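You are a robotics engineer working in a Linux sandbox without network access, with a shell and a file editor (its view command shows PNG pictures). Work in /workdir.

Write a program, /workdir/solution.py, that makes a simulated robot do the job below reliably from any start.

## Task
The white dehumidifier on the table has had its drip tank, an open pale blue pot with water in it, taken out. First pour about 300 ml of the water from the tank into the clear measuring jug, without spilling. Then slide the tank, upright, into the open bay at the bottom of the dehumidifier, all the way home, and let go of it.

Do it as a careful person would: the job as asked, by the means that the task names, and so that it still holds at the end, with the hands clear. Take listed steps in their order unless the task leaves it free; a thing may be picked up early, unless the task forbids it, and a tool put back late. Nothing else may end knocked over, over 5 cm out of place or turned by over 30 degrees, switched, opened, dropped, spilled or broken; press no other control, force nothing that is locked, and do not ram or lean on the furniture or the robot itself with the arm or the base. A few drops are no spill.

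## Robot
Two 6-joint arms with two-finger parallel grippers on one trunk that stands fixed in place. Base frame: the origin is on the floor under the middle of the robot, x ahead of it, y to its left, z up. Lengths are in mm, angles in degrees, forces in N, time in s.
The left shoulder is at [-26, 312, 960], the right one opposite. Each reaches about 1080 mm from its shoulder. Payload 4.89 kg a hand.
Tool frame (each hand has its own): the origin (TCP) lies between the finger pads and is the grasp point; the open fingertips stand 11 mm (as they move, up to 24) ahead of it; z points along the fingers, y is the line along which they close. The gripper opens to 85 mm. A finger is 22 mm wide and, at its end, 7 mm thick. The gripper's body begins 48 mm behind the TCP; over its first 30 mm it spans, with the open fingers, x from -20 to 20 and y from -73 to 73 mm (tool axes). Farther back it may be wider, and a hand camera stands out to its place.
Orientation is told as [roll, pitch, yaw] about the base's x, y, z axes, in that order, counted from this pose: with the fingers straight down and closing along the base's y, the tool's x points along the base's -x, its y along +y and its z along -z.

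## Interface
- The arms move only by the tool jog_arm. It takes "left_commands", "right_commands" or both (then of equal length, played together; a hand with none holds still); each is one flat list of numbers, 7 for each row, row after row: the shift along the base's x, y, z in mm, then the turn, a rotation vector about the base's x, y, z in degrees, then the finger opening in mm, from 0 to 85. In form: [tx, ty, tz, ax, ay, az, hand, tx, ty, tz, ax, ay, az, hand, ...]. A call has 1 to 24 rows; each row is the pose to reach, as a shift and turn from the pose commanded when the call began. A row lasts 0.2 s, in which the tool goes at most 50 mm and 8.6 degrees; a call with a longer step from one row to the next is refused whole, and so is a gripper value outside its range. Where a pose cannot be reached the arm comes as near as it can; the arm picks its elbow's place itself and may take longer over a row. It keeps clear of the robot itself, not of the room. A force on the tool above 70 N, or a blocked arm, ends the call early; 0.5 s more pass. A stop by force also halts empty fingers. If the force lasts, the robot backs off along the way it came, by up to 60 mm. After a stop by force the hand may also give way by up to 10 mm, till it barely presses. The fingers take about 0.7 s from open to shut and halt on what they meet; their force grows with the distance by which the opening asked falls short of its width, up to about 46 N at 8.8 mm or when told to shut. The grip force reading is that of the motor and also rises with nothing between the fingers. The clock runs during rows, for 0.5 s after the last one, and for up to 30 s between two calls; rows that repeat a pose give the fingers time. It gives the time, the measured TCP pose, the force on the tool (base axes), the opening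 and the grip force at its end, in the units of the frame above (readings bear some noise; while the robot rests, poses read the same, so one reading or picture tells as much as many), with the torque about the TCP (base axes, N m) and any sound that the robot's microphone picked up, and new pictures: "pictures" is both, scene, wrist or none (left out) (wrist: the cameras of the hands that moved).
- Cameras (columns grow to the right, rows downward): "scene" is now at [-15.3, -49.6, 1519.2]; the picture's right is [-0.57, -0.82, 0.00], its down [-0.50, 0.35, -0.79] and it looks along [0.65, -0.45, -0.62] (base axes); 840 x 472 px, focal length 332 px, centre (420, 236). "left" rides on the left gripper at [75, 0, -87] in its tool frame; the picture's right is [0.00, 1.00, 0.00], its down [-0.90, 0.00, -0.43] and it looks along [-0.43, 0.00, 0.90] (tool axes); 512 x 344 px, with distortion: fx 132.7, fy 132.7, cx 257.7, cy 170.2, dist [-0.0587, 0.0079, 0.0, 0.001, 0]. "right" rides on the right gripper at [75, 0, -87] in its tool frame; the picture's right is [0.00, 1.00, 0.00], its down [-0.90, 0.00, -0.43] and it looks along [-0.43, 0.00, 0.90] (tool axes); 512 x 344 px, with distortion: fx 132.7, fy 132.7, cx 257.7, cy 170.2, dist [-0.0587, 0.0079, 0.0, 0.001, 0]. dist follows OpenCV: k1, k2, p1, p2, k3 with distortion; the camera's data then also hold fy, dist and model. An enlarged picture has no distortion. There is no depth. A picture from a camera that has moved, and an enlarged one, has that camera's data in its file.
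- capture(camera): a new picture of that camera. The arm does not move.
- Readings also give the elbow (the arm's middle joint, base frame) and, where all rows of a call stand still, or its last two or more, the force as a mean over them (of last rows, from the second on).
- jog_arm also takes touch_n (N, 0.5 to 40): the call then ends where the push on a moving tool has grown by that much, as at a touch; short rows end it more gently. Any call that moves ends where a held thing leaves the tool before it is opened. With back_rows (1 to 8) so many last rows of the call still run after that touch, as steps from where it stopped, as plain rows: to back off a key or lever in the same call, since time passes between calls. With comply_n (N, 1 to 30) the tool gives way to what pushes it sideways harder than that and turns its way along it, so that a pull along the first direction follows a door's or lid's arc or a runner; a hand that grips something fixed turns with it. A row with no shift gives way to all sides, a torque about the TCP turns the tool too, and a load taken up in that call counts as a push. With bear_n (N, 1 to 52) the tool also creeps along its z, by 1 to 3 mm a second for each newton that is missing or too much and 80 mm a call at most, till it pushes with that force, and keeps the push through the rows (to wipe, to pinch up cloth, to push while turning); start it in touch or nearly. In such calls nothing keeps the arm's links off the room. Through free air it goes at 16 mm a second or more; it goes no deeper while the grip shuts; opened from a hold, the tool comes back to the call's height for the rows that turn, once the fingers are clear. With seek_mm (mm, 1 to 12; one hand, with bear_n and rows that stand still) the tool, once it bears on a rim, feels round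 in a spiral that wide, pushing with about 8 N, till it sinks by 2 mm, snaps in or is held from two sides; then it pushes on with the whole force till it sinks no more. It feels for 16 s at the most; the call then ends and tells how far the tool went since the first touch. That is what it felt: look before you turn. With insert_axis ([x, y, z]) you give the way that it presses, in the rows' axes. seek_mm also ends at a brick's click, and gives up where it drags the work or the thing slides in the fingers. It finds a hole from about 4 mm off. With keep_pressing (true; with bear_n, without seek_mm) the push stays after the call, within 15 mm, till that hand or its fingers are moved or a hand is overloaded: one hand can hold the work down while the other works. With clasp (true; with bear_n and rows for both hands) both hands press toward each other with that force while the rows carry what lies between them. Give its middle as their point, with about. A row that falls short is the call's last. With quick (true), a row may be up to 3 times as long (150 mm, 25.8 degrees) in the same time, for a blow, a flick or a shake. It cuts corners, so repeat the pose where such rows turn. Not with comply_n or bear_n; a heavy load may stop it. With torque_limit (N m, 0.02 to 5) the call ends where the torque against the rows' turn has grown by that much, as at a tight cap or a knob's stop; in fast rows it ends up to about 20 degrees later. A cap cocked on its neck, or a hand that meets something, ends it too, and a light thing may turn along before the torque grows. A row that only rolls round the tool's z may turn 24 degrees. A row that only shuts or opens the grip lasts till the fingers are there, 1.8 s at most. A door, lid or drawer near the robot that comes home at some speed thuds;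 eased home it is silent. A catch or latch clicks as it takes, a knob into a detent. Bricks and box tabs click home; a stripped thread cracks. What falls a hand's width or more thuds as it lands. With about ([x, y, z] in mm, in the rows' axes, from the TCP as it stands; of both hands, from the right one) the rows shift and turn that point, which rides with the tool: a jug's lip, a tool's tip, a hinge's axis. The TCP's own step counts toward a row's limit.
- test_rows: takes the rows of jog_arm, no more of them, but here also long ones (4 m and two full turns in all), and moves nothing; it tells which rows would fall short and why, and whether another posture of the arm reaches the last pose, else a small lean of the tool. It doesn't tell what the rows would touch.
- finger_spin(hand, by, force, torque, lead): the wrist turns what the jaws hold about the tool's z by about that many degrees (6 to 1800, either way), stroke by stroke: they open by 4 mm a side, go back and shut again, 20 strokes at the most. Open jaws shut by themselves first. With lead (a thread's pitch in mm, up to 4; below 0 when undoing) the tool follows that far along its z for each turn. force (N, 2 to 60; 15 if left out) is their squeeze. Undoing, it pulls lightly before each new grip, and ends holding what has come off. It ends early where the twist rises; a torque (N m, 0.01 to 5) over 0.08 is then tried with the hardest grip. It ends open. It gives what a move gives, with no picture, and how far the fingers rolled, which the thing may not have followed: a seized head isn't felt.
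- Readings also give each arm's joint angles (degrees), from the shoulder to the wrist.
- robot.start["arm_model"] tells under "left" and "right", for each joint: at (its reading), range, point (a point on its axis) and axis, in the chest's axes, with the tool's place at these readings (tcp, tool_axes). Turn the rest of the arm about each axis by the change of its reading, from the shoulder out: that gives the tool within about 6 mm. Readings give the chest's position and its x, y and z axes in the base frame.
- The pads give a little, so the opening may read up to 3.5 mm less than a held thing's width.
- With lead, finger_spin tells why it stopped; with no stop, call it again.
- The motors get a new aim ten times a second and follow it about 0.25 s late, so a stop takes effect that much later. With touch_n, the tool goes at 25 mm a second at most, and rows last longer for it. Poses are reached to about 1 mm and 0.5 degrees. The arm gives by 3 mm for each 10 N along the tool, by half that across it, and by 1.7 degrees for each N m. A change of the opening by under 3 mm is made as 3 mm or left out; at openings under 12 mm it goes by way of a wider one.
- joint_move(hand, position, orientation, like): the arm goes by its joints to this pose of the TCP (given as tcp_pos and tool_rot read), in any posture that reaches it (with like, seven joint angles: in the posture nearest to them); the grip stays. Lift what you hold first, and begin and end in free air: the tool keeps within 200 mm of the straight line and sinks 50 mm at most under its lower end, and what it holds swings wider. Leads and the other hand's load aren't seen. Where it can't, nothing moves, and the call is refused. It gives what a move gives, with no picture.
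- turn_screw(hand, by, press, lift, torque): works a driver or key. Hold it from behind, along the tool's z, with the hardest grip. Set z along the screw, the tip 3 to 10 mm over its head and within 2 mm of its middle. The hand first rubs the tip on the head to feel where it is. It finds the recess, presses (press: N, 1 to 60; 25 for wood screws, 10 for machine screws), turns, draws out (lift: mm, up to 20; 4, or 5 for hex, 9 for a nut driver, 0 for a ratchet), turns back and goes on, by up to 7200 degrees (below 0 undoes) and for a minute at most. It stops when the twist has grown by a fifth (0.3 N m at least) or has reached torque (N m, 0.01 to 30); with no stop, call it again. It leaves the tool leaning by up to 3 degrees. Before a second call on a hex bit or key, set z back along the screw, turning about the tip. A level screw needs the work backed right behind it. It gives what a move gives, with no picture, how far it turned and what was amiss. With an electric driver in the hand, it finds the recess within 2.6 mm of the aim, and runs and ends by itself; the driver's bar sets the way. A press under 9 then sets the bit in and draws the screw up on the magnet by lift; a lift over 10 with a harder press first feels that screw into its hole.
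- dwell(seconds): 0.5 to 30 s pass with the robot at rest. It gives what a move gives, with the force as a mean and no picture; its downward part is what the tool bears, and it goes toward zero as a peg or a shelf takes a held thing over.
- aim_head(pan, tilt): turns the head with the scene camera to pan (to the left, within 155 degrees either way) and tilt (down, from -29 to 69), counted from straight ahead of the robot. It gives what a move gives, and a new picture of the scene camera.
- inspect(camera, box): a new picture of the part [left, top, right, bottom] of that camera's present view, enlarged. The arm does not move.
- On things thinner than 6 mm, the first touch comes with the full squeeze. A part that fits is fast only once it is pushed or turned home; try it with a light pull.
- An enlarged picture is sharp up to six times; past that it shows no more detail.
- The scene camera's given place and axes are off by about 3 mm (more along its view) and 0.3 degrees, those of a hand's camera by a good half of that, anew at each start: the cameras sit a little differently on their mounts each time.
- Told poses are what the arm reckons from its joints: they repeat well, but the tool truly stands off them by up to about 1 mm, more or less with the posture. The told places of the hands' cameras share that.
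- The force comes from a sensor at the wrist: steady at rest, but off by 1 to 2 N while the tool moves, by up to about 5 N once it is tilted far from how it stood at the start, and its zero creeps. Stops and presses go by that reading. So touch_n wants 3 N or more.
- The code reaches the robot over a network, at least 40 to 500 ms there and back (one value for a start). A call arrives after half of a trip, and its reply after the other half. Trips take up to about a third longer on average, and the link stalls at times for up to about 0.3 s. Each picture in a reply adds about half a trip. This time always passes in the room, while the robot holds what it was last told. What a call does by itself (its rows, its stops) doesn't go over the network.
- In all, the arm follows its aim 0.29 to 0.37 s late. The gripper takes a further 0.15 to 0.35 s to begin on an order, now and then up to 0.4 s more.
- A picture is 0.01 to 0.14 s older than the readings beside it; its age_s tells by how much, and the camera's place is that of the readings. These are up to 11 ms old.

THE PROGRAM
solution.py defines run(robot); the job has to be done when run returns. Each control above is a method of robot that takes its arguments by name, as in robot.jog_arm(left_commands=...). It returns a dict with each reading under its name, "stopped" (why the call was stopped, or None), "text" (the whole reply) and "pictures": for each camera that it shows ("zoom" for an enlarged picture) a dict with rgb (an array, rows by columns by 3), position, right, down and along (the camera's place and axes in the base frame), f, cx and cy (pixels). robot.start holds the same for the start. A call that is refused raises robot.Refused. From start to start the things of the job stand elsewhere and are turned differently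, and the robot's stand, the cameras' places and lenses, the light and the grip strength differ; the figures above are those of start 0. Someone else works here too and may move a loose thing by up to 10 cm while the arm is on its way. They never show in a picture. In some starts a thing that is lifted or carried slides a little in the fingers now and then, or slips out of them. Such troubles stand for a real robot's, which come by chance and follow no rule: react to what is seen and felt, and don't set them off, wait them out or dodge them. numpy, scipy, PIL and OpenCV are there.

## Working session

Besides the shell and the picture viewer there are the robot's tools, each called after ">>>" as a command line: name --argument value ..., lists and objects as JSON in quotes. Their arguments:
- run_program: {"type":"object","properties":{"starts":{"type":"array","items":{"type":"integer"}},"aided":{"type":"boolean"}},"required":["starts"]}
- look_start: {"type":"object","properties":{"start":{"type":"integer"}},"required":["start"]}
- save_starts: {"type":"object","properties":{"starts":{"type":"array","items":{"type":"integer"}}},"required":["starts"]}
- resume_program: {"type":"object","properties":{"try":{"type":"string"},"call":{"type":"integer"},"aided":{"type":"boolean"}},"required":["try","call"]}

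Start 0 reads:
time: 0.0
left_tcp_pos: [387.8, -11.2, 1235.8]
left_tool_rot: [0.0, -0.1, 0.1]
left_force: [0.0, 0.0, 0.0]
left_ft_torque: [0.0, 0.0, 0.0]
left_opening: 85.2
left_grip_force: 0.1
left_joint angles: [38.5, 6.0, 0.0, 70.0, 76.0, 90.1, 38.5]
left_elbow: [90.1, 387.0, 1383.0]
right_tcp_pos: [375.3, -291.0, 1289.9]
right_tool_rot: [-0.1, -0.1, 0.1]
right_force: [0.0, 0.0, 0.0]
right_ft_torque: [0.0, 0.0, 0.0]
right_opening: 85.2
right_grip_force: 0.0
right_joint angles: [-0.9, -19.3, 0.0, 83.5, 64.3, 90.1, -1.0]
right_elbow: [-80.1, -410.9, 1361.2]
chest position: [-0.1, 0.0, 959.9]
chest axes: [[1.0, 0.0004, 0.0], [-0.0004, 1.0, 0.0], [0.0, 0.0, 1.0]]
head pan, tilt: [-35.0, 38.0]
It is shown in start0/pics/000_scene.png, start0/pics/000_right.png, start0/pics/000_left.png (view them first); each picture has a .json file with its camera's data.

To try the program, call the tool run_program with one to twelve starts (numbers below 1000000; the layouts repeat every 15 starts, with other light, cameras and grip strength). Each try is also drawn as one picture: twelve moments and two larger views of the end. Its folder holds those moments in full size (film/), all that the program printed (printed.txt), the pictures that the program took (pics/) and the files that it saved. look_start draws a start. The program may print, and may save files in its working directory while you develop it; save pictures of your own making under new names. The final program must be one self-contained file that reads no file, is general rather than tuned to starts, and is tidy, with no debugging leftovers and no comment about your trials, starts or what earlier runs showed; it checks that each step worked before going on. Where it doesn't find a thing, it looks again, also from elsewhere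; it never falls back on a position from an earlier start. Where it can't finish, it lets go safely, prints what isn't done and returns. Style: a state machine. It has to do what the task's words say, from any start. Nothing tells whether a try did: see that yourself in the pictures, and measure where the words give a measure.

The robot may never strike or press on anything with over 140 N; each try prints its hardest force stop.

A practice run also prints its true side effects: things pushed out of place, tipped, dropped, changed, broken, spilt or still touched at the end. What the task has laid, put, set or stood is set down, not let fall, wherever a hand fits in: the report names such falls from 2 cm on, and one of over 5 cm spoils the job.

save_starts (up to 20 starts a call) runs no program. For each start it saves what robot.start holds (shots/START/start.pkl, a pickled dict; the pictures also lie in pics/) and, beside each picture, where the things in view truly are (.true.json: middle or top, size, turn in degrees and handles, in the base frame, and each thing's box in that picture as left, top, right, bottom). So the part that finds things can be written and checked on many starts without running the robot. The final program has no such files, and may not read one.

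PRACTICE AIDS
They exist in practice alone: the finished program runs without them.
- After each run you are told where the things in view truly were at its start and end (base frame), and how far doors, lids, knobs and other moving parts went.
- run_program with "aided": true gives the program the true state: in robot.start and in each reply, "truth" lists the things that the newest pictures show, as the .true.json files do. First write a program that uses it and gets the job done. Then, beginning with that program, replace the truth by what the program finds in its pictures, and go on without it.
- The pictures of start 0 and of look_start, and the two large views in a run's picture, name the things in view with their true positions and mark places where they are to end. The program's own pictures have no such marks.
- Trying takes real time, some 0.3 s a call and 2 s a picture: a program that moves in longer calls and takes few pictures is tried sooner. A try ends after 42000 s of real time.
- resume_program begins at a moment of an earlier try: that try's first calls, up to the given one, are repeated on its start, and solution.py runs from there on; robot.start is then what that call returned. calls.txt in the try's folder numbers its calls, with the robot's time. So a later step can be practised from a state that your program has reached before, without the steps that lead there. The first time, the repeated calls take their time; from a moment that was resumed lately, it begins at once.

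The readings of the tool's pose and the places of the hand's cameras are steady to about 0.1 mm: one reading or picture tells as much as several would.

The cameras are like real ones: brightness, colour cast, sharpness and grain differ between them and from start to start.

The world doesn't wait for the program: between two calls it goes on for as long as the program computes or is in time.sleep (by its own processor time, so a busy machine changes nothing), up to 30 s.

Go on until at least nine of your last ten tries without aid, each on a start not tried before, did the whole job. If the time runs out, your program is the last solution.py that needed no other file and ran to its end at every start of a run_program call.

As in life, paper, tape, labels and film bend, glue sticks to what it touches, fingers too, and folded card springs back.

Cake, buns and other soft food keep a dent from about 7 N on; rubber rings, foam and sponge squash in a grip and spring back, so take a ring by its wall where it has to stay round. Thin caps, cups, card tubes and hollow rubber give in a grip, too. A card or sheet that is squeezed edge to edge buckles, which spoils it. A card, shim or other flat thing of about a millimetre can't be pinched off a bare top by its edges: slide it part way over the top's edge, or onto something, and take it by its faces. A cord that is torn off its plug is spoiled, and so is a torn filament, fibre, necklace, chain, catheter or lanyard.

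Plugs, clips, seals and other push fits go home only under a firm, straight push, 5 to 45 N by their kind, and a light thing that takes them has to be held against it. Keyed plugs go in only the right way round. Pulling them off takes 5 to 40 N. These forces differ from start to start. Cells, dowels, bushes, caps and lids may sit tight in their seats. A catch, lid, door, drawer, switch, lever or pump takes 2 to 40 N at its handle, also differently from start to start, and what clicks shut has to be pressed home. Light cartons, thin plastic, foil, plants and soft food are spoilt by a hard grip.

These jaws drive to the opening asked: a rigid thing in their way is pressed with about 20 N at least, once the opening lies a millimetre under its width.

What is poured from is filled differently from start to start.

```bash
cd /workdir; ls -laR . | head -60; cat start0/pics/*.json; nproc; free -g; python3 -c "import sys,numpy,scipy,cv2,PIL;print(sys.version,numpy.__version__,scipy.__version__,cv2.__version__)"
```

```text
.:
total 16
drwxr-xr-x  4 agent agent 4096 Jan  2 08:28 .
drwxr-xr-x 22 root  root  4096 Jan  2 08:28 ..
drwxr-xr-x  2 agent agent 4096 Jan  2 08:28 pics
drwxr-xr-x  3 agent agent 4096 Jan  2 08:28 start0

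./pics:
total 8
drwxr-xr-x 2 agent agent 4096 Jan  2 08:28 .
drwxr-xr-x 4 agent agent 4096 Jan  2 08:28 ..

./start0:
total 12
drwxr-xr-x 3 agent agent 4096 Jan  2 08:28 .
drwxr-xr-x 4 agent agent 4096 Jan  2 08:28 ..
drwxr-xr-x 2 agent agent 4096 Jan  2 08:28 pics

./start0/pics:
total 968
drwxr-xr-x 2 agent agent   4096 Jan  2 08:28 .
drwxr-xr-x 3 agent agent   4096 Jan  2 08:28 ..
-rw-r--r-- 1 agent agent    266 Jan  1  1970 000_left.json
-rw-r--r-- 1 agent agent 235364 Jan  1  1970 000_left.png
-rw-r--r-- 1 agent agent    266 Jan  1  1970 000_right.json
-rw-r--r-- 1 agent agent 224957 Jan  1  1970 000_right.png
-rw-r--r-- 1 agent agent    197 Jan  1  1970 000_scene.json
-rw-r--r-- 1 agent agent 507300 Jan  1  1970 000_scene.png
{"position": [312.7, -12.5, 1324.0], "right": [-0.0008, 1.0, 0.0026], "down": [0.902, -0.0003, 0.4317], "along": [0.4317, 0.0027, -0.902], "f": 132.7, "cx": 257.7, "cy": 170.2, "fy": 132.7, "dist": [-0.0587, 0.0079, 0.0, 0.001, 0], "model": "radial", "age_s": 0.018}{"position": [299.9, -290.1, 1376.1], "right": [-0.0016, 1.0, 0.0003], "down": [0.902, 0.0012, 0.4317], "along": [0.4317, 0.0008, -0.902], "f": 132.7, "cx": 257.7, "cy": 170.2, "fy": 132.7, "dist": [-0.0587, 0.0079, 0.0, 0.001, 0], "model": "radial", "age_s": 0.017}{"position": [-15.3, -49.6, 1519.2], "right": [-0.5734, -0.8193, 0.0], "down": [-0.5046, 0.3532, -0.7878], "along": [0.6454, -0.4517, -0.6159], "f": 331.5, "cx": 420.0, "cy": 236.0, "age_s": 0.044}2
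               total        used        free      shared  buff/cache   available
Mem:               3           0           3           0           0           3
Swap:              0           0           0
3.13.15 (main, Aug  5 2026, 12:25:43) [GCC 15.3.0] 2.3.5 1.16.1 4.12.0
```

View /workdir/start0/pics/000_scene.png

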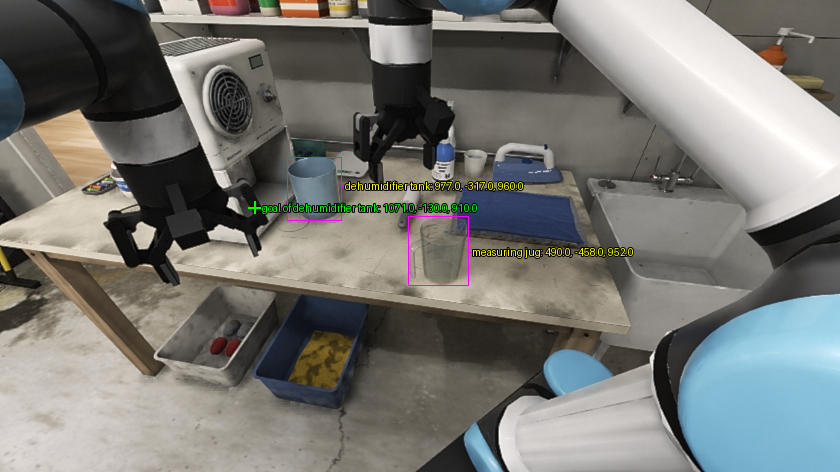

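View /workdir/start0/pics/000_right.png

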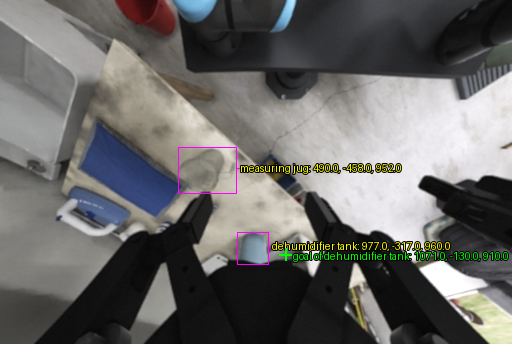

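View /workdir/start0/pics/000_left.png

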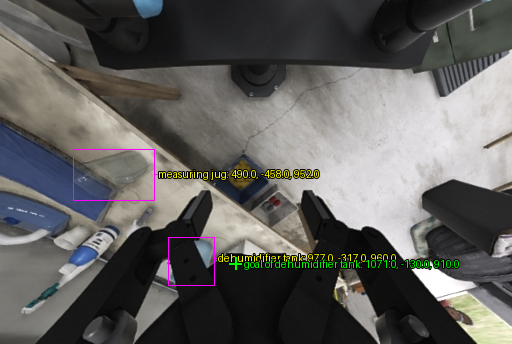

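>>> save_starts --starts '[0,1,2,3,4,5,6,7,8,9,10,11,12,13,14]'

```text
shots/0: start.pkl, pics/000_scene.true.json, pics/000_right.true.json, pics/000_left.true.json
shots/1: start.pkl, pics/000_scene.true.json, pics/000_right.true.json, pics/000_left.true.json
shots/2: start.pkl, pics/000_scene.true.json, pics/000_right.true.json, pics/000_left.true.json
shots/3: start.pkl, pics/000_scene.true.json, pics/000_right.true.json, pics/000_left.true.json
shots/4: start.pkl, pics/000_scene.true.json, pics/000_right.true.json, pics/000_left.true.json
shots/5: start.pkl, pics/000_scene.true.json, pics/000_right.true.json, pics/000_left.true.json
shots/6: start.pkl, pics/000_scene.true.json, pics/000_right.true.json, pics/000_left.true.json
shots/7: start.pkl, pics/000_scene.true.json, pics/000_right.true.json, pics/000_left.true.json
shots/8: start.pkl, pics/000_scene.true.json, pics/000_right.true.json, pics/000_left.true.json
shots/9: start.pkl, pics/000_scene.true.json, pics/000_right.true.json, pics/000_left.true.json
shots/10: start.pkl, pics/000_scene.true.json, pics/000_right.true.json, pics/000_left.true.json
shots/11: start.pkl, pics/000_scene.true.json, pics/000_right.true.json, pics/000_left.true.json
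shots/12: start.pkl, pics/000_scene.true.json, pics/000_right.true.json, pics/000_left.true.json
shots/13: start.pkl, pics/000_scene.true.json, pics/000_right.true.json, pics/000_left.true.json
shots/14: start.pkl, pics/000_scene.true.json, pics/000_right.true.json, pics/000_left.true.json
```

```bash
cd /workdir; ls shots/0/pics; cat shots/0/pics/000_scene.true.json; echo; python3 -c "
import pickle,json
s=pickle.load(open('shots/0/start.pkl','rb'))
for k,v in s.items():
    if k=='pictures':
        for c,p in v.items(): print(c,{kk:(vv if kk!='rgb' else vv.shape) for kk,vv in p.items()})
    else: print(k,':',v)
"
for i in $(seq 0 14); do echo $i; python3 -c "
import json
print(json.load(open('shots/$i/pics/000_scene.true.json')))"; done
```

```text
000_left.json
000_left.png
000_left.true.json
000_right.json
000_right.png
000_right.true.json
000_scene.json
000_scene.png
000_scene.true.json
{"time_s": 0.0, "things": [{"name": "dehumidifier tank", "centre": [977.0, -317.0, 960.0], "size": [150.0, 146.0, 160.0], "yaw": -38.0, "tilt": 0, "foot_top_z": [880.0, 1040.0], "box": [287, 157, 341, 220]}, {"name": "measuring jug", "centre": [490.0, -458.0, 952.0], "size": [173.0, 120.0, 145.0], "yaw": 89.0, "tilt": 0, "foot_top_z": [880.0, 1025.0], "handles": [[491.0, -377.0, 960.0]], "box": [408, 216, 468, 285]}, {"name": "dehumidifier bay", "top": [1071.0, -130.0, 910.0], "size": [300.0, 170.0], "yaw": -45.0}]}
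stopped : None
text : time: 0.0
left_tcp_pos: [387.8, -11.2, 1235.8]
left_tool_rot: [0.0, -0.1, 0.1]
left_force: [0.0, 0.0, 0.0]
left_ft_torque: [0.0, 0.0, 0.0]
left_opening: 85.2
left_grip_force: 0.1
left_joint angles: [38.5, 6.0, 0.0, 70.0, 76.0, 90.1, 38.5]
left_elbow: [90.1, 387.0, 1383.0]
right_tcp_pos: [375.3, -291.0, 1289.9]
right_tool_rot: [-0.1, -0.1, 0.1]
right_force: [0.0, 0.0, 0.0]
right_ft_torque: [0.0, 0.0, 0.0]
right_opening: 85.2
right_grip_force: 0.0
right_joint angles: [-0.9, -19.3, 0.0, 83.5, 64.3, 90.1, -1.0]
right_elbow: [-80.1, -410.9, 1361.2]
chest position: [-0.1, 0.0, 959.9]
chest axes: [[1.0, 0.0004, 0.0], [-0.0004, 1.0, 0.0], [0.0, 0.0, 1.0]]
head pan, tilt: [-35.0, 38.0]
time : 0.0
left_tcp_pos : [387.8, -11.2, 1235.8]
left_tool_rot : [0.0, -0.1, 0.1]
left_force : [0.0, 0.0, 0.0]
left_ft_torque : [0.0, 0.0, 0.0]
left_opening : 85.2
left_grip_force : 0.1
left_joint angles : [38.5, 6.0, 0.0, 70.0, 76.0, 90.1, 38.5]
left_elbow : [90.1, 387.0, 1383.0]
right_tcp_pos : [375.3, -291.0, 1289.9]
right_tool_rot : [-0.1, -0.1, 0.1]
right_force : [0.0, 0.0, 0.0]
right_ft_torque : [0.0, 0.0, 0.0]
right_opening : 85.2
right_grip_force : 0.0
right_joint angles : [-0.9, -19.3, 0.0, 83.5, 64.3, 90.1, -1.0]
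right_elbow : [-80.1, -410.9, 1361.2]
chest position : [-0.1, 0.0, 959.9]
chest axes : [[1.0, 0.0004, 0.0], [-0.0004, 1.0, 0.0], [0.0, 0.0, 1.0]]
head pan, tilt : [-35.0, 38.0]
scene {'position': array([ -15.3,  -49.6, 1519.2]), 'right': array([-0.5734, -0.8193,  0.    ]), 'down': array([-0.5046,  0.3532, -0.7878]), 'along': array([ 0.6454, -0.4517, -0.6159]), 'f': 331.5, 'cx': 420.0, 'cy': 236.0, 'age_s': 0.044, 'rgb': (472, 840, 3)}
right {'position': array([ 299.9, -290.1, 1376.1]), 'right': array([-1.6e-03,  1.0e+00,  3.0e-04]), 'down': array([0.902 , 0.0012, 0.4317]), 'along': array([ 4.317e-01,  8.000e-04, -9.020e-01]), 'f': 132.7, 'cx': 257.7, 'cy': 170.2, 'fy': 132.7, 'dist': array([-0.0587,  0.0079,  0.    ,  0.001 ,  0.    ]), 'model': 'radial', 'age_s': 0.017, 'rgb': (344, 512, 3)}
left {'position': array([ 312.7,  -12.5, 1324. ]), 'right': array([-8.0e-04,  1.0e+00,  2.6e-03]), 'down': array([ 9.020e-01, -3.000e-04,  4.317e-01]), 'along': array([ 0.4317,  0.0027, -0.902 ]), 'f': 132.7, 'cx': 257.7, 'cy': 170.2, 'fy': 132.7, 'dist': array([-0.0587,  0.0079,  0.    ,  0.001 ,  0.    ]), 'model': 'radial', 'age_s': 0.018, 'rgb': (344, 512, 3)}
arm_model : {'left': {'at': [38.48, 6.0, 0.0, 69.95, 76.01, 90.1, 38.51], 'range': [[-170.0, 170.0], [-95.0, 112.0], [0.0, 0.0], [2.0, 164.0], [-66.0, 273.0], [-170.0, 170.0], [-175.0, 175.0]], 'point': [[60.0, 420.0, 0.0], [-25.9, 312.0, 0.0], [-25.9, 312.0, 0.0], [90.4, 386.9, 422.7], [388.1, 150.2, 517.8], [309.1, 50.8, 517.8], [387.6, -11.3, 417.9]], 'axis': [[0.0, 0.0, -1.0], [0.6222, 0.7828, 0.0], [0.0, 0.0, 0.0], [0.6222, 0.7828, 0.0], [-0.6222, -0.7828, 0.0], [0.7828, -0.6222, 0.001], [-0.0018, -0.0007, 1.0]], 'slides': [False, False, False, False, False, False, False], 'tcp': [387.8, -11.2, 275.8], 'tool_axes': [[-1.0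, -0.0006, -0.0018], [-0.0006, 1.0, 0.0007], [0.0018, 0.0007, -1.0]]}, 'right': {'at': [-0.89, -19.27, 0.0, 83.47, 64.31, 90.06, -0.97], 'range': [[-170.0, 170.0], [-95.0, 112.0], [0.0, 0.0], [2.0, 164.0], [-66.0, 273.0], [-170.0, 170.0], [-175.0, 175.0]], 'point': [[60.0, -420.0, 0.0], [62.1, -282.0, 0.0], [62.1, -282.0, 0.0], [-80.1, -410.8, 401.2], [272.7, -416.3, 571.8], [274.7, -289.3, 571.8], [374.9, -291.0, 472.0]], 'axis': [[0.0, 0.0, 1.0], [0.0155, 0.9999, 0.0], [0.0, 0.0, 0.0], [0.0155, 0.9999, 0.0], [-0.0155, -0.9999, 0.0], [-0.9999, 0.0155, -0.0019], [0.0019, -0.001, -1.0]], 'slides': [False, False, False, False, False, False, False], 'tcp': [375.2, -291.1, 329.9], 'tool_axes': [[-1.0, -0.0014, -0.0019], [-0.0014, 1.0, -0.001], [0.0019, -0.001, -1.0]]}}
0
{'time_s': 0.0, 'things': [{'name': 'dehumidifier tank', 'centre': [977.0, -317.0, 960.0], 'size': [150.0, 146.0, 160.0], 'yaw': -38.0, 'tilt': 0, 'foot_top_z': [880.0, 1040.0], 'box': [287, 157, 341, 220]}, {'name': 'measuring jug', 'centre': [490.0, -458.0, 952.0], 'size': [173.0, 120.0, 145.0], 'yaw': 89.0, 'tilt': 0, 'foot_top_z': [880.0, 1025.0], 'handles': [[491.0, -377.0, 960.0]], 'box': [408, 216, 468, 285]}, {'name': 'dehumidifier bay', 'top': [1071.0, -130.0, 910.0], 'size': [300.0, 170.0], 'yaw': -45.0}]}
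1
{'time_s': 0.0, 'things': [{'name': 'dehumidifier tank', 'centre': [760.0, -368.0, 960.0], 'size': [150.0, 146.0, 160.0], 'yaw': 51.0, 'tilt': 0, 'foot_top_z': [880.0, 1040.0], 'box': [378, 132, 441, 217]}, {'name': 'measuring jug', 'centre': [404.0, -634.0, 952.0], 'size': [173.0, 120.0, 145.0], 'yaw': 131.0, 'tilt': 0, 'foot_top_z': [880.0, 1025.0], 'handles': [[351.0, -573.0, 960.0]], 'box': [559, 184, 633, 272]}, {'name': 'dehumidifier bay', 'top': [1071.0, -201.0, 910.0], 'size': [300.0, 170.0], 'yaw': -45.0}]}
2
{'time_s': 0.0, 'things': [{'name': 'dehumidifier tank', 'centre': [895.0, -360.0, 960.0], 'size': [150.0, 146.0, 160.0], 'yaw': 34.0, 'tilt': 0, 'foot_top_z': [880.0, 1040.0], 'box': [392, 107, 436, 168]}, {'name': 'measuring jug', 'centre': [535.0, -477.0, 952.0], 'size': [173.0, 120.0, 145.0], 'yaw': -31.0, 'tilt': 0, 'foot_top_z': [880.0, 1025.0], 'handles': [[604.0, -519.0, 960.0]], 'box': [474, 159, 522, 225]}, {'name': 'dehumidifier bay', 'top': [1071.0, -130.0, 910.0], 'size': [300.0, 170.0], 'yaw': -45.0}]}
3
{'time_s': 0.0, 'things': [{'name': 'dehumidifier tank', 'centre': [889.0, -589.0, 960.0], 'size': [150.0, 146.0, 160.0], 'yaw': -92.0, 'tilt': 0, 'foot_top_z': [880.0, 1040.0], 'box': [342, 185, 388, 246]}, {'name': 'measuring jug', 'centre': [593.0, -456.0, 952.0], 'size': [173.0, 120.0, 145.0], 'yaw': -141.0, 'tilt': 0, 'foot_top_z': [880.0, 1025.0], 'handles': [[530.0, -506.0, 960.0]], 'box': [352, 239, 418, 306]}, {'name': 'dehumidifier bay', 'top': [1071.0, -272.0, 910.0], 'size': [300.0, 170.0], 'yaw': -45.0}]}
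4
{'time_s': 0.0, 'things': [{'name': 'dehumidifier tank', 'centre': [801.0, -499.0, 960.0], 'size': [150.0, 146.0, 160.0], 'yaw': 172.0, 'tilt': 0, 'foot_top_z': [880.0, 1040.0], 'box': [391, 144, 438, 208]}, {'name': 'measuring jug', 'centre': [260.0, -650.0, 952.0], 'size': [173.0, 120.0, 145.0], 'yaw': -116.0, 'tilt': 0, 'foot_top_z': [880.0, 1025.0], 'handles': [[225.0, -722.0, 960.0]], 'box': [544, 224, 623, 298]}, {'name': 'dehumidifier bay', 'top': [930.0, -272.0, 910.0], 'size': [300.0, 170.0], 'yaw': -45.0}]}
5
{'time_s': 0.0, 'things': [{'name': 'dehumidifier tank', 'centre': [866.0, -244.0, 960.0], 'size': [150.0, 146.0, 160.0], 'yaw': 13.0, 'tilt': 0, 'foot_top_z': [880.0, 1040.0], 'box': [394, 120, 445, 191]}, {'name': 'measuring jug', 'centre': [522.0, -440.0, 952.0], 'size': [173.0, 120.0, 145.0], 'yaw': 126.0, 'tilt': 0, 'foot_top_z': [880.0, 1025.0], 'handles': [[475.0, -375.0, 960.0]], 'box': [508, 180, 568, 252]}, {'name': 'dehumidifier bay', 'top': [1071.0, -130.0, 910.0], 'size': [300.0, 170.0], 'yaw': -45.0}]}
6
{'time_s': 0.0, 'things': [{'name': 'dehumidifier tank', 'centre': [695.0, -377.0, 960.0], 'size': [150.0, 146.0, 160.0], 'yaw': 8.0, 'tilt': 0, 'foot_top_z': [880.0, 1040.0], 'box': [291, 140, 359, 225]}, {'name': 'measuring jug', 'centre': [297.0, -668.0, 952.0], 'size': [173.0, 120.0, 145.0], 'yaw': 132.0, 'tilt': 0, 'foot_top_z': [880.0, 1025.0], 'handles': [[244.0, -608.0, 960.0]], 'box': [498, 167, 558, 251]}, {'name': 'dehumidifier bay', 'top': [930.0, -272.0, 910.0], 'size': [300.0, 170.0], 'yaw': -45.0}]}
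7
{'time_s': 0.0, 'things': [{'name': 'dehumidifier tank', 'centre': [960.0, -390.0, 960.0], 'size': [150.0, 146.0, 160.0], 'yaw': 160.0, 'tilt': 0, 'foot_top_z': [880.0, 1040.0], 'box': [322, 129, 371, 192]}, {'name': 'measuring jug', 'centre': [444.0, -483.0, 952.0], 'size': [173.0, 120.0, 145.0], 'yaw': 166.0, 'tilt': 0, 'foot_top_z': [880.0, 1025.0], 'handles': [[366.0, -464.0, 960.0]], 'box': [440, 195, 489, 269]}, {'name': 'dehumidifier bay', 'top': [1071.0, -130.0, 910.0], 'size': [300.0, 170.0], 'yaw': -45.0}]}
8
{'time_s': 0.0, 'things': [{'name': 'dehumidifier tank', 'centre': [813.0, -312.0, 960.0], 'size': [150.0, 146.0, 160.0], 'yaw': 47.0, 'tilt': 0, 'foot_top_z': [880.0, 1040.0], 'box': [418, 130, 464, 193]}, {'name': 'measuring jug', 'centre': [475.0, -434.0, 952.0], 'size': [173.0, 120.0, 145.0], 'yaw': -159.0, 'tilt': 0, 'foot_top_z': [880.0, 1025.0], 'handles': [[400.0, -463.0, 960.0]], 'box': [491, 186, 550, 251]}, {'name': 'dehumidifier bay', 'top': [1036.0, -166.0, 910.0], 'size': [300.0, 170.0], 'yaw': -45.0}]}
9
{'time_s': 0.0, 'things': [{'name': 'dehumidifier tank', 'centre': [278.0, 1098.0, 960.0], 'size': [150.0, 146.0, 160.0], 'yaw': -15.0, 'tilt': 0, 'foot_top_z': [880.0, 1040.0], 'box': [408, 157, 443, 206]}, {'name': 'measuring jug', 'centre': [200.0, 742.0, 952.0], 'size': [173.0, 120.0, 145.0], 'yaw': 145.0, 'tilt': 0, 'foot_top_z': [880.0, 1025.0], 'handles': [[134.0, 788.0, 960.0]], 'box': [411, 208, 465, 249]}]}
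10
{'time_s': 0.0, 'things': [{'name': 'dehumidifier tank', 'centre': [844.0, -459.0, 960.0], 'size': [150.0, 146.0, 160.0], 'yaw': -124.0, 'tilt': 0, 'foot_top_z': [880.0, 1040.0], 'box': [430, 166, 479, 232]}, {'name': 'measuring jug', 'centre': [376.0, -611.0, 952.0], 'size': [173.0, 120.0, 145.0], 'yaw': 113.0, 'tilt': 0, 'foot_top_z': [880.0, 1025.0], 'handles': [[345.0, -536.0, 960.0]], 'box': [570, 244, 642, 321]}, {'name': 'dehumidifier bay', 'top': [1001.0, -201.0, 910.0], 'size': [300.0, 170.0], 'yaw': -45.0}]}
11
{'time_s': 0.0, 'things': [{'name': 'dehumidifier tank', 'centre': [884.0, 510.0, 960.0], 'size': [150.0, 146.0, 160.0], 'yaw': 14.0, 'tilt': 0, 'foot_top_z': [880.0, 1040.0], 'box': [443, 161, 492, 226]}, {'name': 'measuring jug', 'centre': [721.0, 170.0, 952.0], 'size': [173.0, 120.0, 145.0], 'yaw': 111.0, 'tilt': 0, 'foot_top_z': [880.0, 1025.0], 'handles': [[692.0, 245.0, 960.0]], 'box': [516, 226, 599, 299]}, {'name': 'dehumidifier bay', 'top': [850.0, 865.0, 910.0], 'size': [300.0, 170.0], 'yaw': 0.0}]}
12
{'time_s': 0.0, 'things': [{'name': 'dehumidifier tank', 'centre': [974.0, -364.0, 960.0], 'size': [150.0, 146.0, 160.0], 'yaw': 129.0, 'tilt': 0, 'foot_top_z': [880.0, 1040.0], 'box': [81, 201, 103, 224]}, {'name': 'measuring jug', 'centre': [448.0, -479.0, 952.0], 'size': [173.0, 120.0, 145.0], 'yaw': -101.0, 'tilt': 0, 'foot_top_z': [880.0, 1025.0], 'handles': [[433.0, -558.0, 960.0]], 'box': [154, 195, 172, 213]}, {'name': 'dehumidifier bay', 'top': [1071.0, -130.0, 910.0], 'size': [300.0, 170.0], 'yaw': -45.0}, {'name': 'driver charger', 'centre': [-2518.0, 2262.0, 936.0], 'size': [120.0, 140.0, 112.0], 'yaw': 45.0, 'tilt': 0, 'foot_top_z': [880.0, 992.0], 'box': [663, 281, 696, 310]}]}
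13
{'time_s': 0.0, 'things': [{'name': 'dehumidifier tank', 'centre': [383.0, -963.0, 960.0], 'size': [150.0, 146.0, 160.0], 'yaw': 14.0, 'tilt': 0, 'foot_top_z': [880.0, 1040.0], 'box': [462, 183, 514, 250]}, {'name': 'measuring jug', 'centre': [225.0, -704.0, 952.0], 'size': [173.0, 120.0, 145.0], 'yaw': -77.0, 'tilt': 0, 'foot_top_z': [880.0, 1025.0], 'handles': [[244.0, -782.0, 960.0]], 'box': [467, 244, 521, 294]}, {'name': 'dehumidifier bay', 'top': [615.0, -850.0, 910.0], 'size': [300.0, 170.0], 'yaw': -90.0}, {'name': 'dehumidifier fan', 'centre': [525.0, -780.0, 1270.0], 'moves': 'turns', 'axis': [-1.0, 0.0, 0.0], 'pivot': [525.0, -780.0, 1270.0], 'now': -0.0, 'shut_open': [0.0, 360.0], 'box': [399, 93, 428, 145]}]}
14
{'time_s': 0.0, 'things': [{'name': 'dehumidifier tank', 'centre': [825.0, -457.0, 960.0], 'size': [150.0, 146.0, 160.0], 'yaw': -90.0, 'tilt': 0, 'foot_top_z': [880.0, 1040.0], 'box': [88, 202, 107, 226]}, {'name': 'measuring jug', 'centre': [388.0, -512.0, 952.0], 'size': [173.0, 120.0, 145.0], 'yaw': -141.0, 'tilt': 0, 'foot_top_z': [880.0, 1025.0], 'handles': [[326.0, -562.0, 960.0]], 'box': [144, 198, 165, 218]}, {'name': 'dehumidifier bay', 'top': [930.0, -272.0, 910.0], 'size': [300.0, 170.0], 'yaw': -45.0}, {'name': 'driver charger', 'centre': [-2660.0, 2120.0, 936.0], 'size': [120.0, 140.0, 112.0], 'yaw': 45.0, 'tilt': 0, 'foot_top_z': [880.0, 992.0], 'box': [670, 285, 702, 312]}]}
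```

```bash
cd /workdir; mkdir -p w; python3 -c "
import pickle,json,numpy as np,cv2
ims=[]
for i in range(15):
    s=pickle.load(open(f'shots/{i}/start.pkl','rb'))
    im=s['pictures']['scene']['rgb'].copy()
    cv2.putText(im,str(i),(10,30),0,1,(255,255,0),2)
    ims.append(im)
    print(i,s['head pan, tilt'],s['left_tcp_pos'],s['left_tool_rot'],s['right_tcp_pos'],s['right_tool_rot'],s['chest position'],s['pictures']['scene']['position'],s['pictures']['scene']['f'],s['pictures']['left']['f'],im.shape)
ims.append(np.zeros_like(ims[0]))
for k in range(4):
    m=np.vstack([np.hstack(ims[4*k:4*k+2]),np.hstack(ims[4*k+2:4*k+4])])
    cv2.imwrite(f'w/m{k}.png',m[...,::-1])
"
```

```text
0 [-35.0, 38.0] [387.8, -11.2, 1235.8] [0.0, -0.1, 0.1] [375.3, -291.0, 1289.9] [-0.1, -0.1, 0.1] [-0.1, 0.0, 959.9] [ -15.3  -49.6 1519.2] 331.5 132.7 (472, 840, 3)
1 [-25.2, 42.2] [388.3, 0.2, 1236.2] [0.0, 0.0, 0.0] [367.7, -422.2, 1306.9] [-0.1, 0.0, 0.1] [0.1, 0.0, 959.9] [ -10.5  -35.6 1513.2] 390.2 132.7 (472, 840, 3)
2 [-21.0, 47.9] [387.1, 25.5, 1300.4] [0.0, -0.1, 0.0] [334.4, -337.0, 1326.3] [0.0, -0.2, 0.1] [-0.1, 0.1, 960.0] [ -12.3  -28.3 1505. ] 292.4 132.7 (472, 840, 3)
3 [-40.0, 32.0] [383.6, -54.7, 1235.8] [0.0, 0.0, 0.0] [372.6, -417.5, 1299.2] [0.0, -0.1, 0.2] [0.0, -0.0, 960.0] [ -17.3  -57.6 1528.6] 343.9 132.7 (472, 840, 3)
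4 [-30.7, 41.4] [388.8, -1.8, 1236.0] [-0.1, 0.1, 0.1] [234.5, -310.1, 1355.9] [-0.1, 0.1, 0.0] [-0.0, 0.1, 960.0] [ -13.7  -42.8 1514.2] 322.1 132.7 (472, 840, 3)
5 [-14.1, 44.6] [381.5, 71.1, 1236.1] [0.0, 0.0, 0.0] [444.2, -404.5, 1261.1] [0.1, 0.1, 0.1] [-0.0, 0.1, 960.0] [  -6.8  -19.9 1509.7] 335.2 132.7 (472, 840, 3)
6 [-41.6, 44.5] [388.0, -11.7, 1235.8] [0.0, 0.0, 0.1] [273.8, -387.5, 1345.1] [-0.1, -0.1, 0.1] [-0.1, 0.1, 960.1] [ -24.9  -54.3 1509.8] 362.4 132.7 (472, 840, 3)
7 [-33.0, 41.8] [387.3, 24.6, 1236.2] [0.0, 0.0, 0.0] [301.8, -366.3, 1352.9] [0.0, -0.1, 0.0] [0.2, -0.2, 960.2] [ -15.8  -45.5 1513.6] 326.2 132.7 (472, 840, 3)
8 [-15.1, 46.7] [387.5, 20.1, 1271.8] [0.0, -0.1, 0.0] [412.4, -379.8, 1290.1] [-0.1, -0.1, -0.1] [0.0, -0.2, 960.1] [  -8.8  -20.8 1506.7] 283.6 132.7 (472, 840, 3)
9 [72.6, 38.5] [373.1, 418.7, 1262.1] [0.0, 0.0, 0.0] [388.3, 4.5, 1292.8] [0.0, 0.0, 0.0] [-0.1, -0.1, 959.9] [ -60.3   82.1 1518.6] 282.8 132.7 (472, 840, 3)
10 [-20.3, 37.1] [384.8, -51.8, 1235.8] [0.0, 0.0, 0.0] [273.9, -387.6, 1343.6] [-0.1, -0.1, 0.0] [-0.0, 0.0, 959.9] [  -4.5  -30.1 1520.7] 339.5 132.7 (472, 840, 3)
11 [35.6, 36.1] [368.0, 422.8, 1303.6] [0.0, 0.0, 0.0] [386.7, 34.0, 1235.7] [0.0, 0.0, -0.1] [0.0, 0.0, 960.0] [ -14.9   50.9 1522.2] 354.3 132.7 (472, 840, 3)Traceback (most recent call last):
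  File "<string>", line 9, in <module>
    print(i,s['head pan, tilt'],s['left_tcp_pos'],s['left_tool_rot'],s['right_tcp_pos'],s['right_tool_rot'],s['chest position'],s['pictures']['scene']['position'],s['pictures']['scene']['f'],s['pictures']['left']['f'],im.shape)
            ~^^^^^^^^^^^^^^^^^^
KeyError: 'head pan, tilt'
```

View /workdir/w/m0.png

```text
The path /workdir/w/m0.png does not exist. Please provide a valid path.
```

View /workdir/w/m1.png

```text
The path /workdir/w/m1.png does not exist. Please provide a valid path.
```

View /workdir/w/m2.png

```text
The path /workdir/w/m2.png does not exist. Please provide a valid path.
```

View /workdir/w/m3.png

```text
The path /workdir/w/m3.png does not exist. Please provide a valid path.
```

```bash
cd /workdir; python3 -c "
import pickle,json,numpy as np,cv2
ims=[]
for i in range(15):
    s=pickle.load(open(f'shots/{i}/start.pkl','rb'))
    im=s['pictures']['scene']['rgb'].copy()
    cv2.putText(im,str(i),(10,30),0,1,(255,255,0),2)
    ims.append(im)
    if i>=12: print(s['text'], {k:v for k,v in s['pictures']['scene'].items() if k!='rgb'})
ims.append(np.zeros_like(ims[0]))
for k in range(4):
    m=np.vstack([np.hstack(ims[4*k:4*k+2]),np.hstack(ims[4*k+2:4*k+4])])
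    cv2.imwrite(f'w/m{k}.png',m[...,::-1])
"
```

```text
time: 0.0
left_tcp_pos: [388.2, -12.2, 1285.4]
left_tool_rot: [0.0, 0.0, 0.1]
left_force: [0.0, 0.0, 0.0]
left_ft_torque: [0.0, 0.0, 0.0]
left_opening: 85.1
left_grip_force: 0.0
left_joint angles: [38.5, 8.4, 0.0, 59.5, 68.0, 90.0, 38.6]
left_elbow: [104.0, 376.0, 1380.0]
right_tcp_pos: [314.7, -354.6, 1335.4]
right_tool_rot: [0.0, -0.2, 0.1]
right_force: [0.0, 0.0, 0.0]
right_ft_torque: [0.0, 0.0, 0.0]
right_opening: 85.1
right_grip_force: 0.1
right_joint angles: [-16.3, -26.2, 0.0, 79.2, 53.2, 90.0, -16.3]
right_elbow: [-118.0, -361.1, 1341.0]
chest position: [0.1, 0.0, 960.0]
chest axes: [[1.0, 0.0004, 0.0], [-0.0004, 1.0, 0.0], [0.0, 0.0, 1.0]] {'position': array([-612.6, 3646.4, 2003.7]), 'right': array([-0.9502,  0.3118,  0.    ]), 'down': array([ 0.1114,  0.3394, -0.934 ]), 'along': array([-0.2912, -0.8875, -0.3572]), 'f': 411.4, 'cx': 420.0, 'cy': 236.0, 'age_s': 0.102}
time: 0.0
left_tcp_pos: [387.5, -20.9, 1280.6]
left_tool_rot: [0.0, 0.0, 0.0]
left_force: [0.0, 0.0, 0.0]
left_ft_torque: [0.0, 0.0, 0.0]
left_opening: 85.1
left_grip_force: 0.1
left_joint angles: [39.2, 9.1, 0.0, 59.4, 68.6, 90.0, 39.2]
left_elbow: [108.1, 371.9, 1380.1]
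right_tcp_pos: [348.7, -438.6, 1316.4]
right_tool_rot: [-0.2, -0.1, 0.0]
right_force: [0.0, 0.0, 0.0]
right_ft_torque: [0.0, 0.0, 0.0]
right_opening: 85.1
right_grip_force: 0.0
right_joint angles: [-31.1, -24.3, 0.0, 81.8, 57.7, 90.1, -31.1]
right_elbow: [-86.1, -323.8, 1347.3]
chest position: [-0.1, -0.3, 960.0]
chest axes: [[1.0, -0.0002, 0.0], [0.0002, 1.0, 0.0], [0.0, 0.0, 1.0]]
head pan, tilt: [-52.8, 33.6] {'position': array([ -32.3,  -70.6, 1526. ]), 'right': array([-0.7964, -0.6048,  0.    ]), 'down': array([-0.3349,  0.441 , -0.8327]), 'along': array([ 0.5036, -0.6632, -0.5537]), 'f': 356.7, 'cx': 420.0, 'cy': 236.0, 'age_s': 0.041}
time: 0.0
left_tcp_pos: [388.2, -4.9, 1236.2]
left_tool_rot: [0.0, -0.1, 0.0]
left_force: [0.0, 0.0, 0.0]
left_ft_torque: [0.0, 0.0, 0.0]
left_opening: 85.1
left_grip_force: 0.1
left_joint angles: [37.9, 5.4, 0.0, 70.6, 76.0, 90.0, 37.9]
left_elbow: [87.0, 389.9, 1383.1]
right_tcp_pos: [235.5, -307.8, 1343.8]
right_tool_rot: [0.0, 0.0, 0.1]
right_force: [0.0, 0.0, 0.0]
right_ft_torque: [0.0, 0.0, 0.0]
right_opening: 85.1
right_grip_force: 0.0
right_joint angles: [-7.6, -32.4, 0.0, 79.5, 47.1, 90.0, -7.6]
right_elbow: [-165.2, -382.9, 1319.1]
chest position: [-0.2, -0.1, 959.9]
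chest axes: [[1.0, 0.0004, 0.0], [-0.0004, 1.0, 0.0], [0.0, 0.0, 1.0]] {'position': array([-602.3, 3463.6, 2118.5]), 'right': array([-0.9399,  0.3415,  0.    ]), 'down': array([ 0.1336,  0.3676, -0.9204]), 'along': array([-0.3143, -0.865 , -0.3911]), 'f': 412.8, 'cx': 420.0, 'cy': 236.0, 'age_s': 0.068}
```

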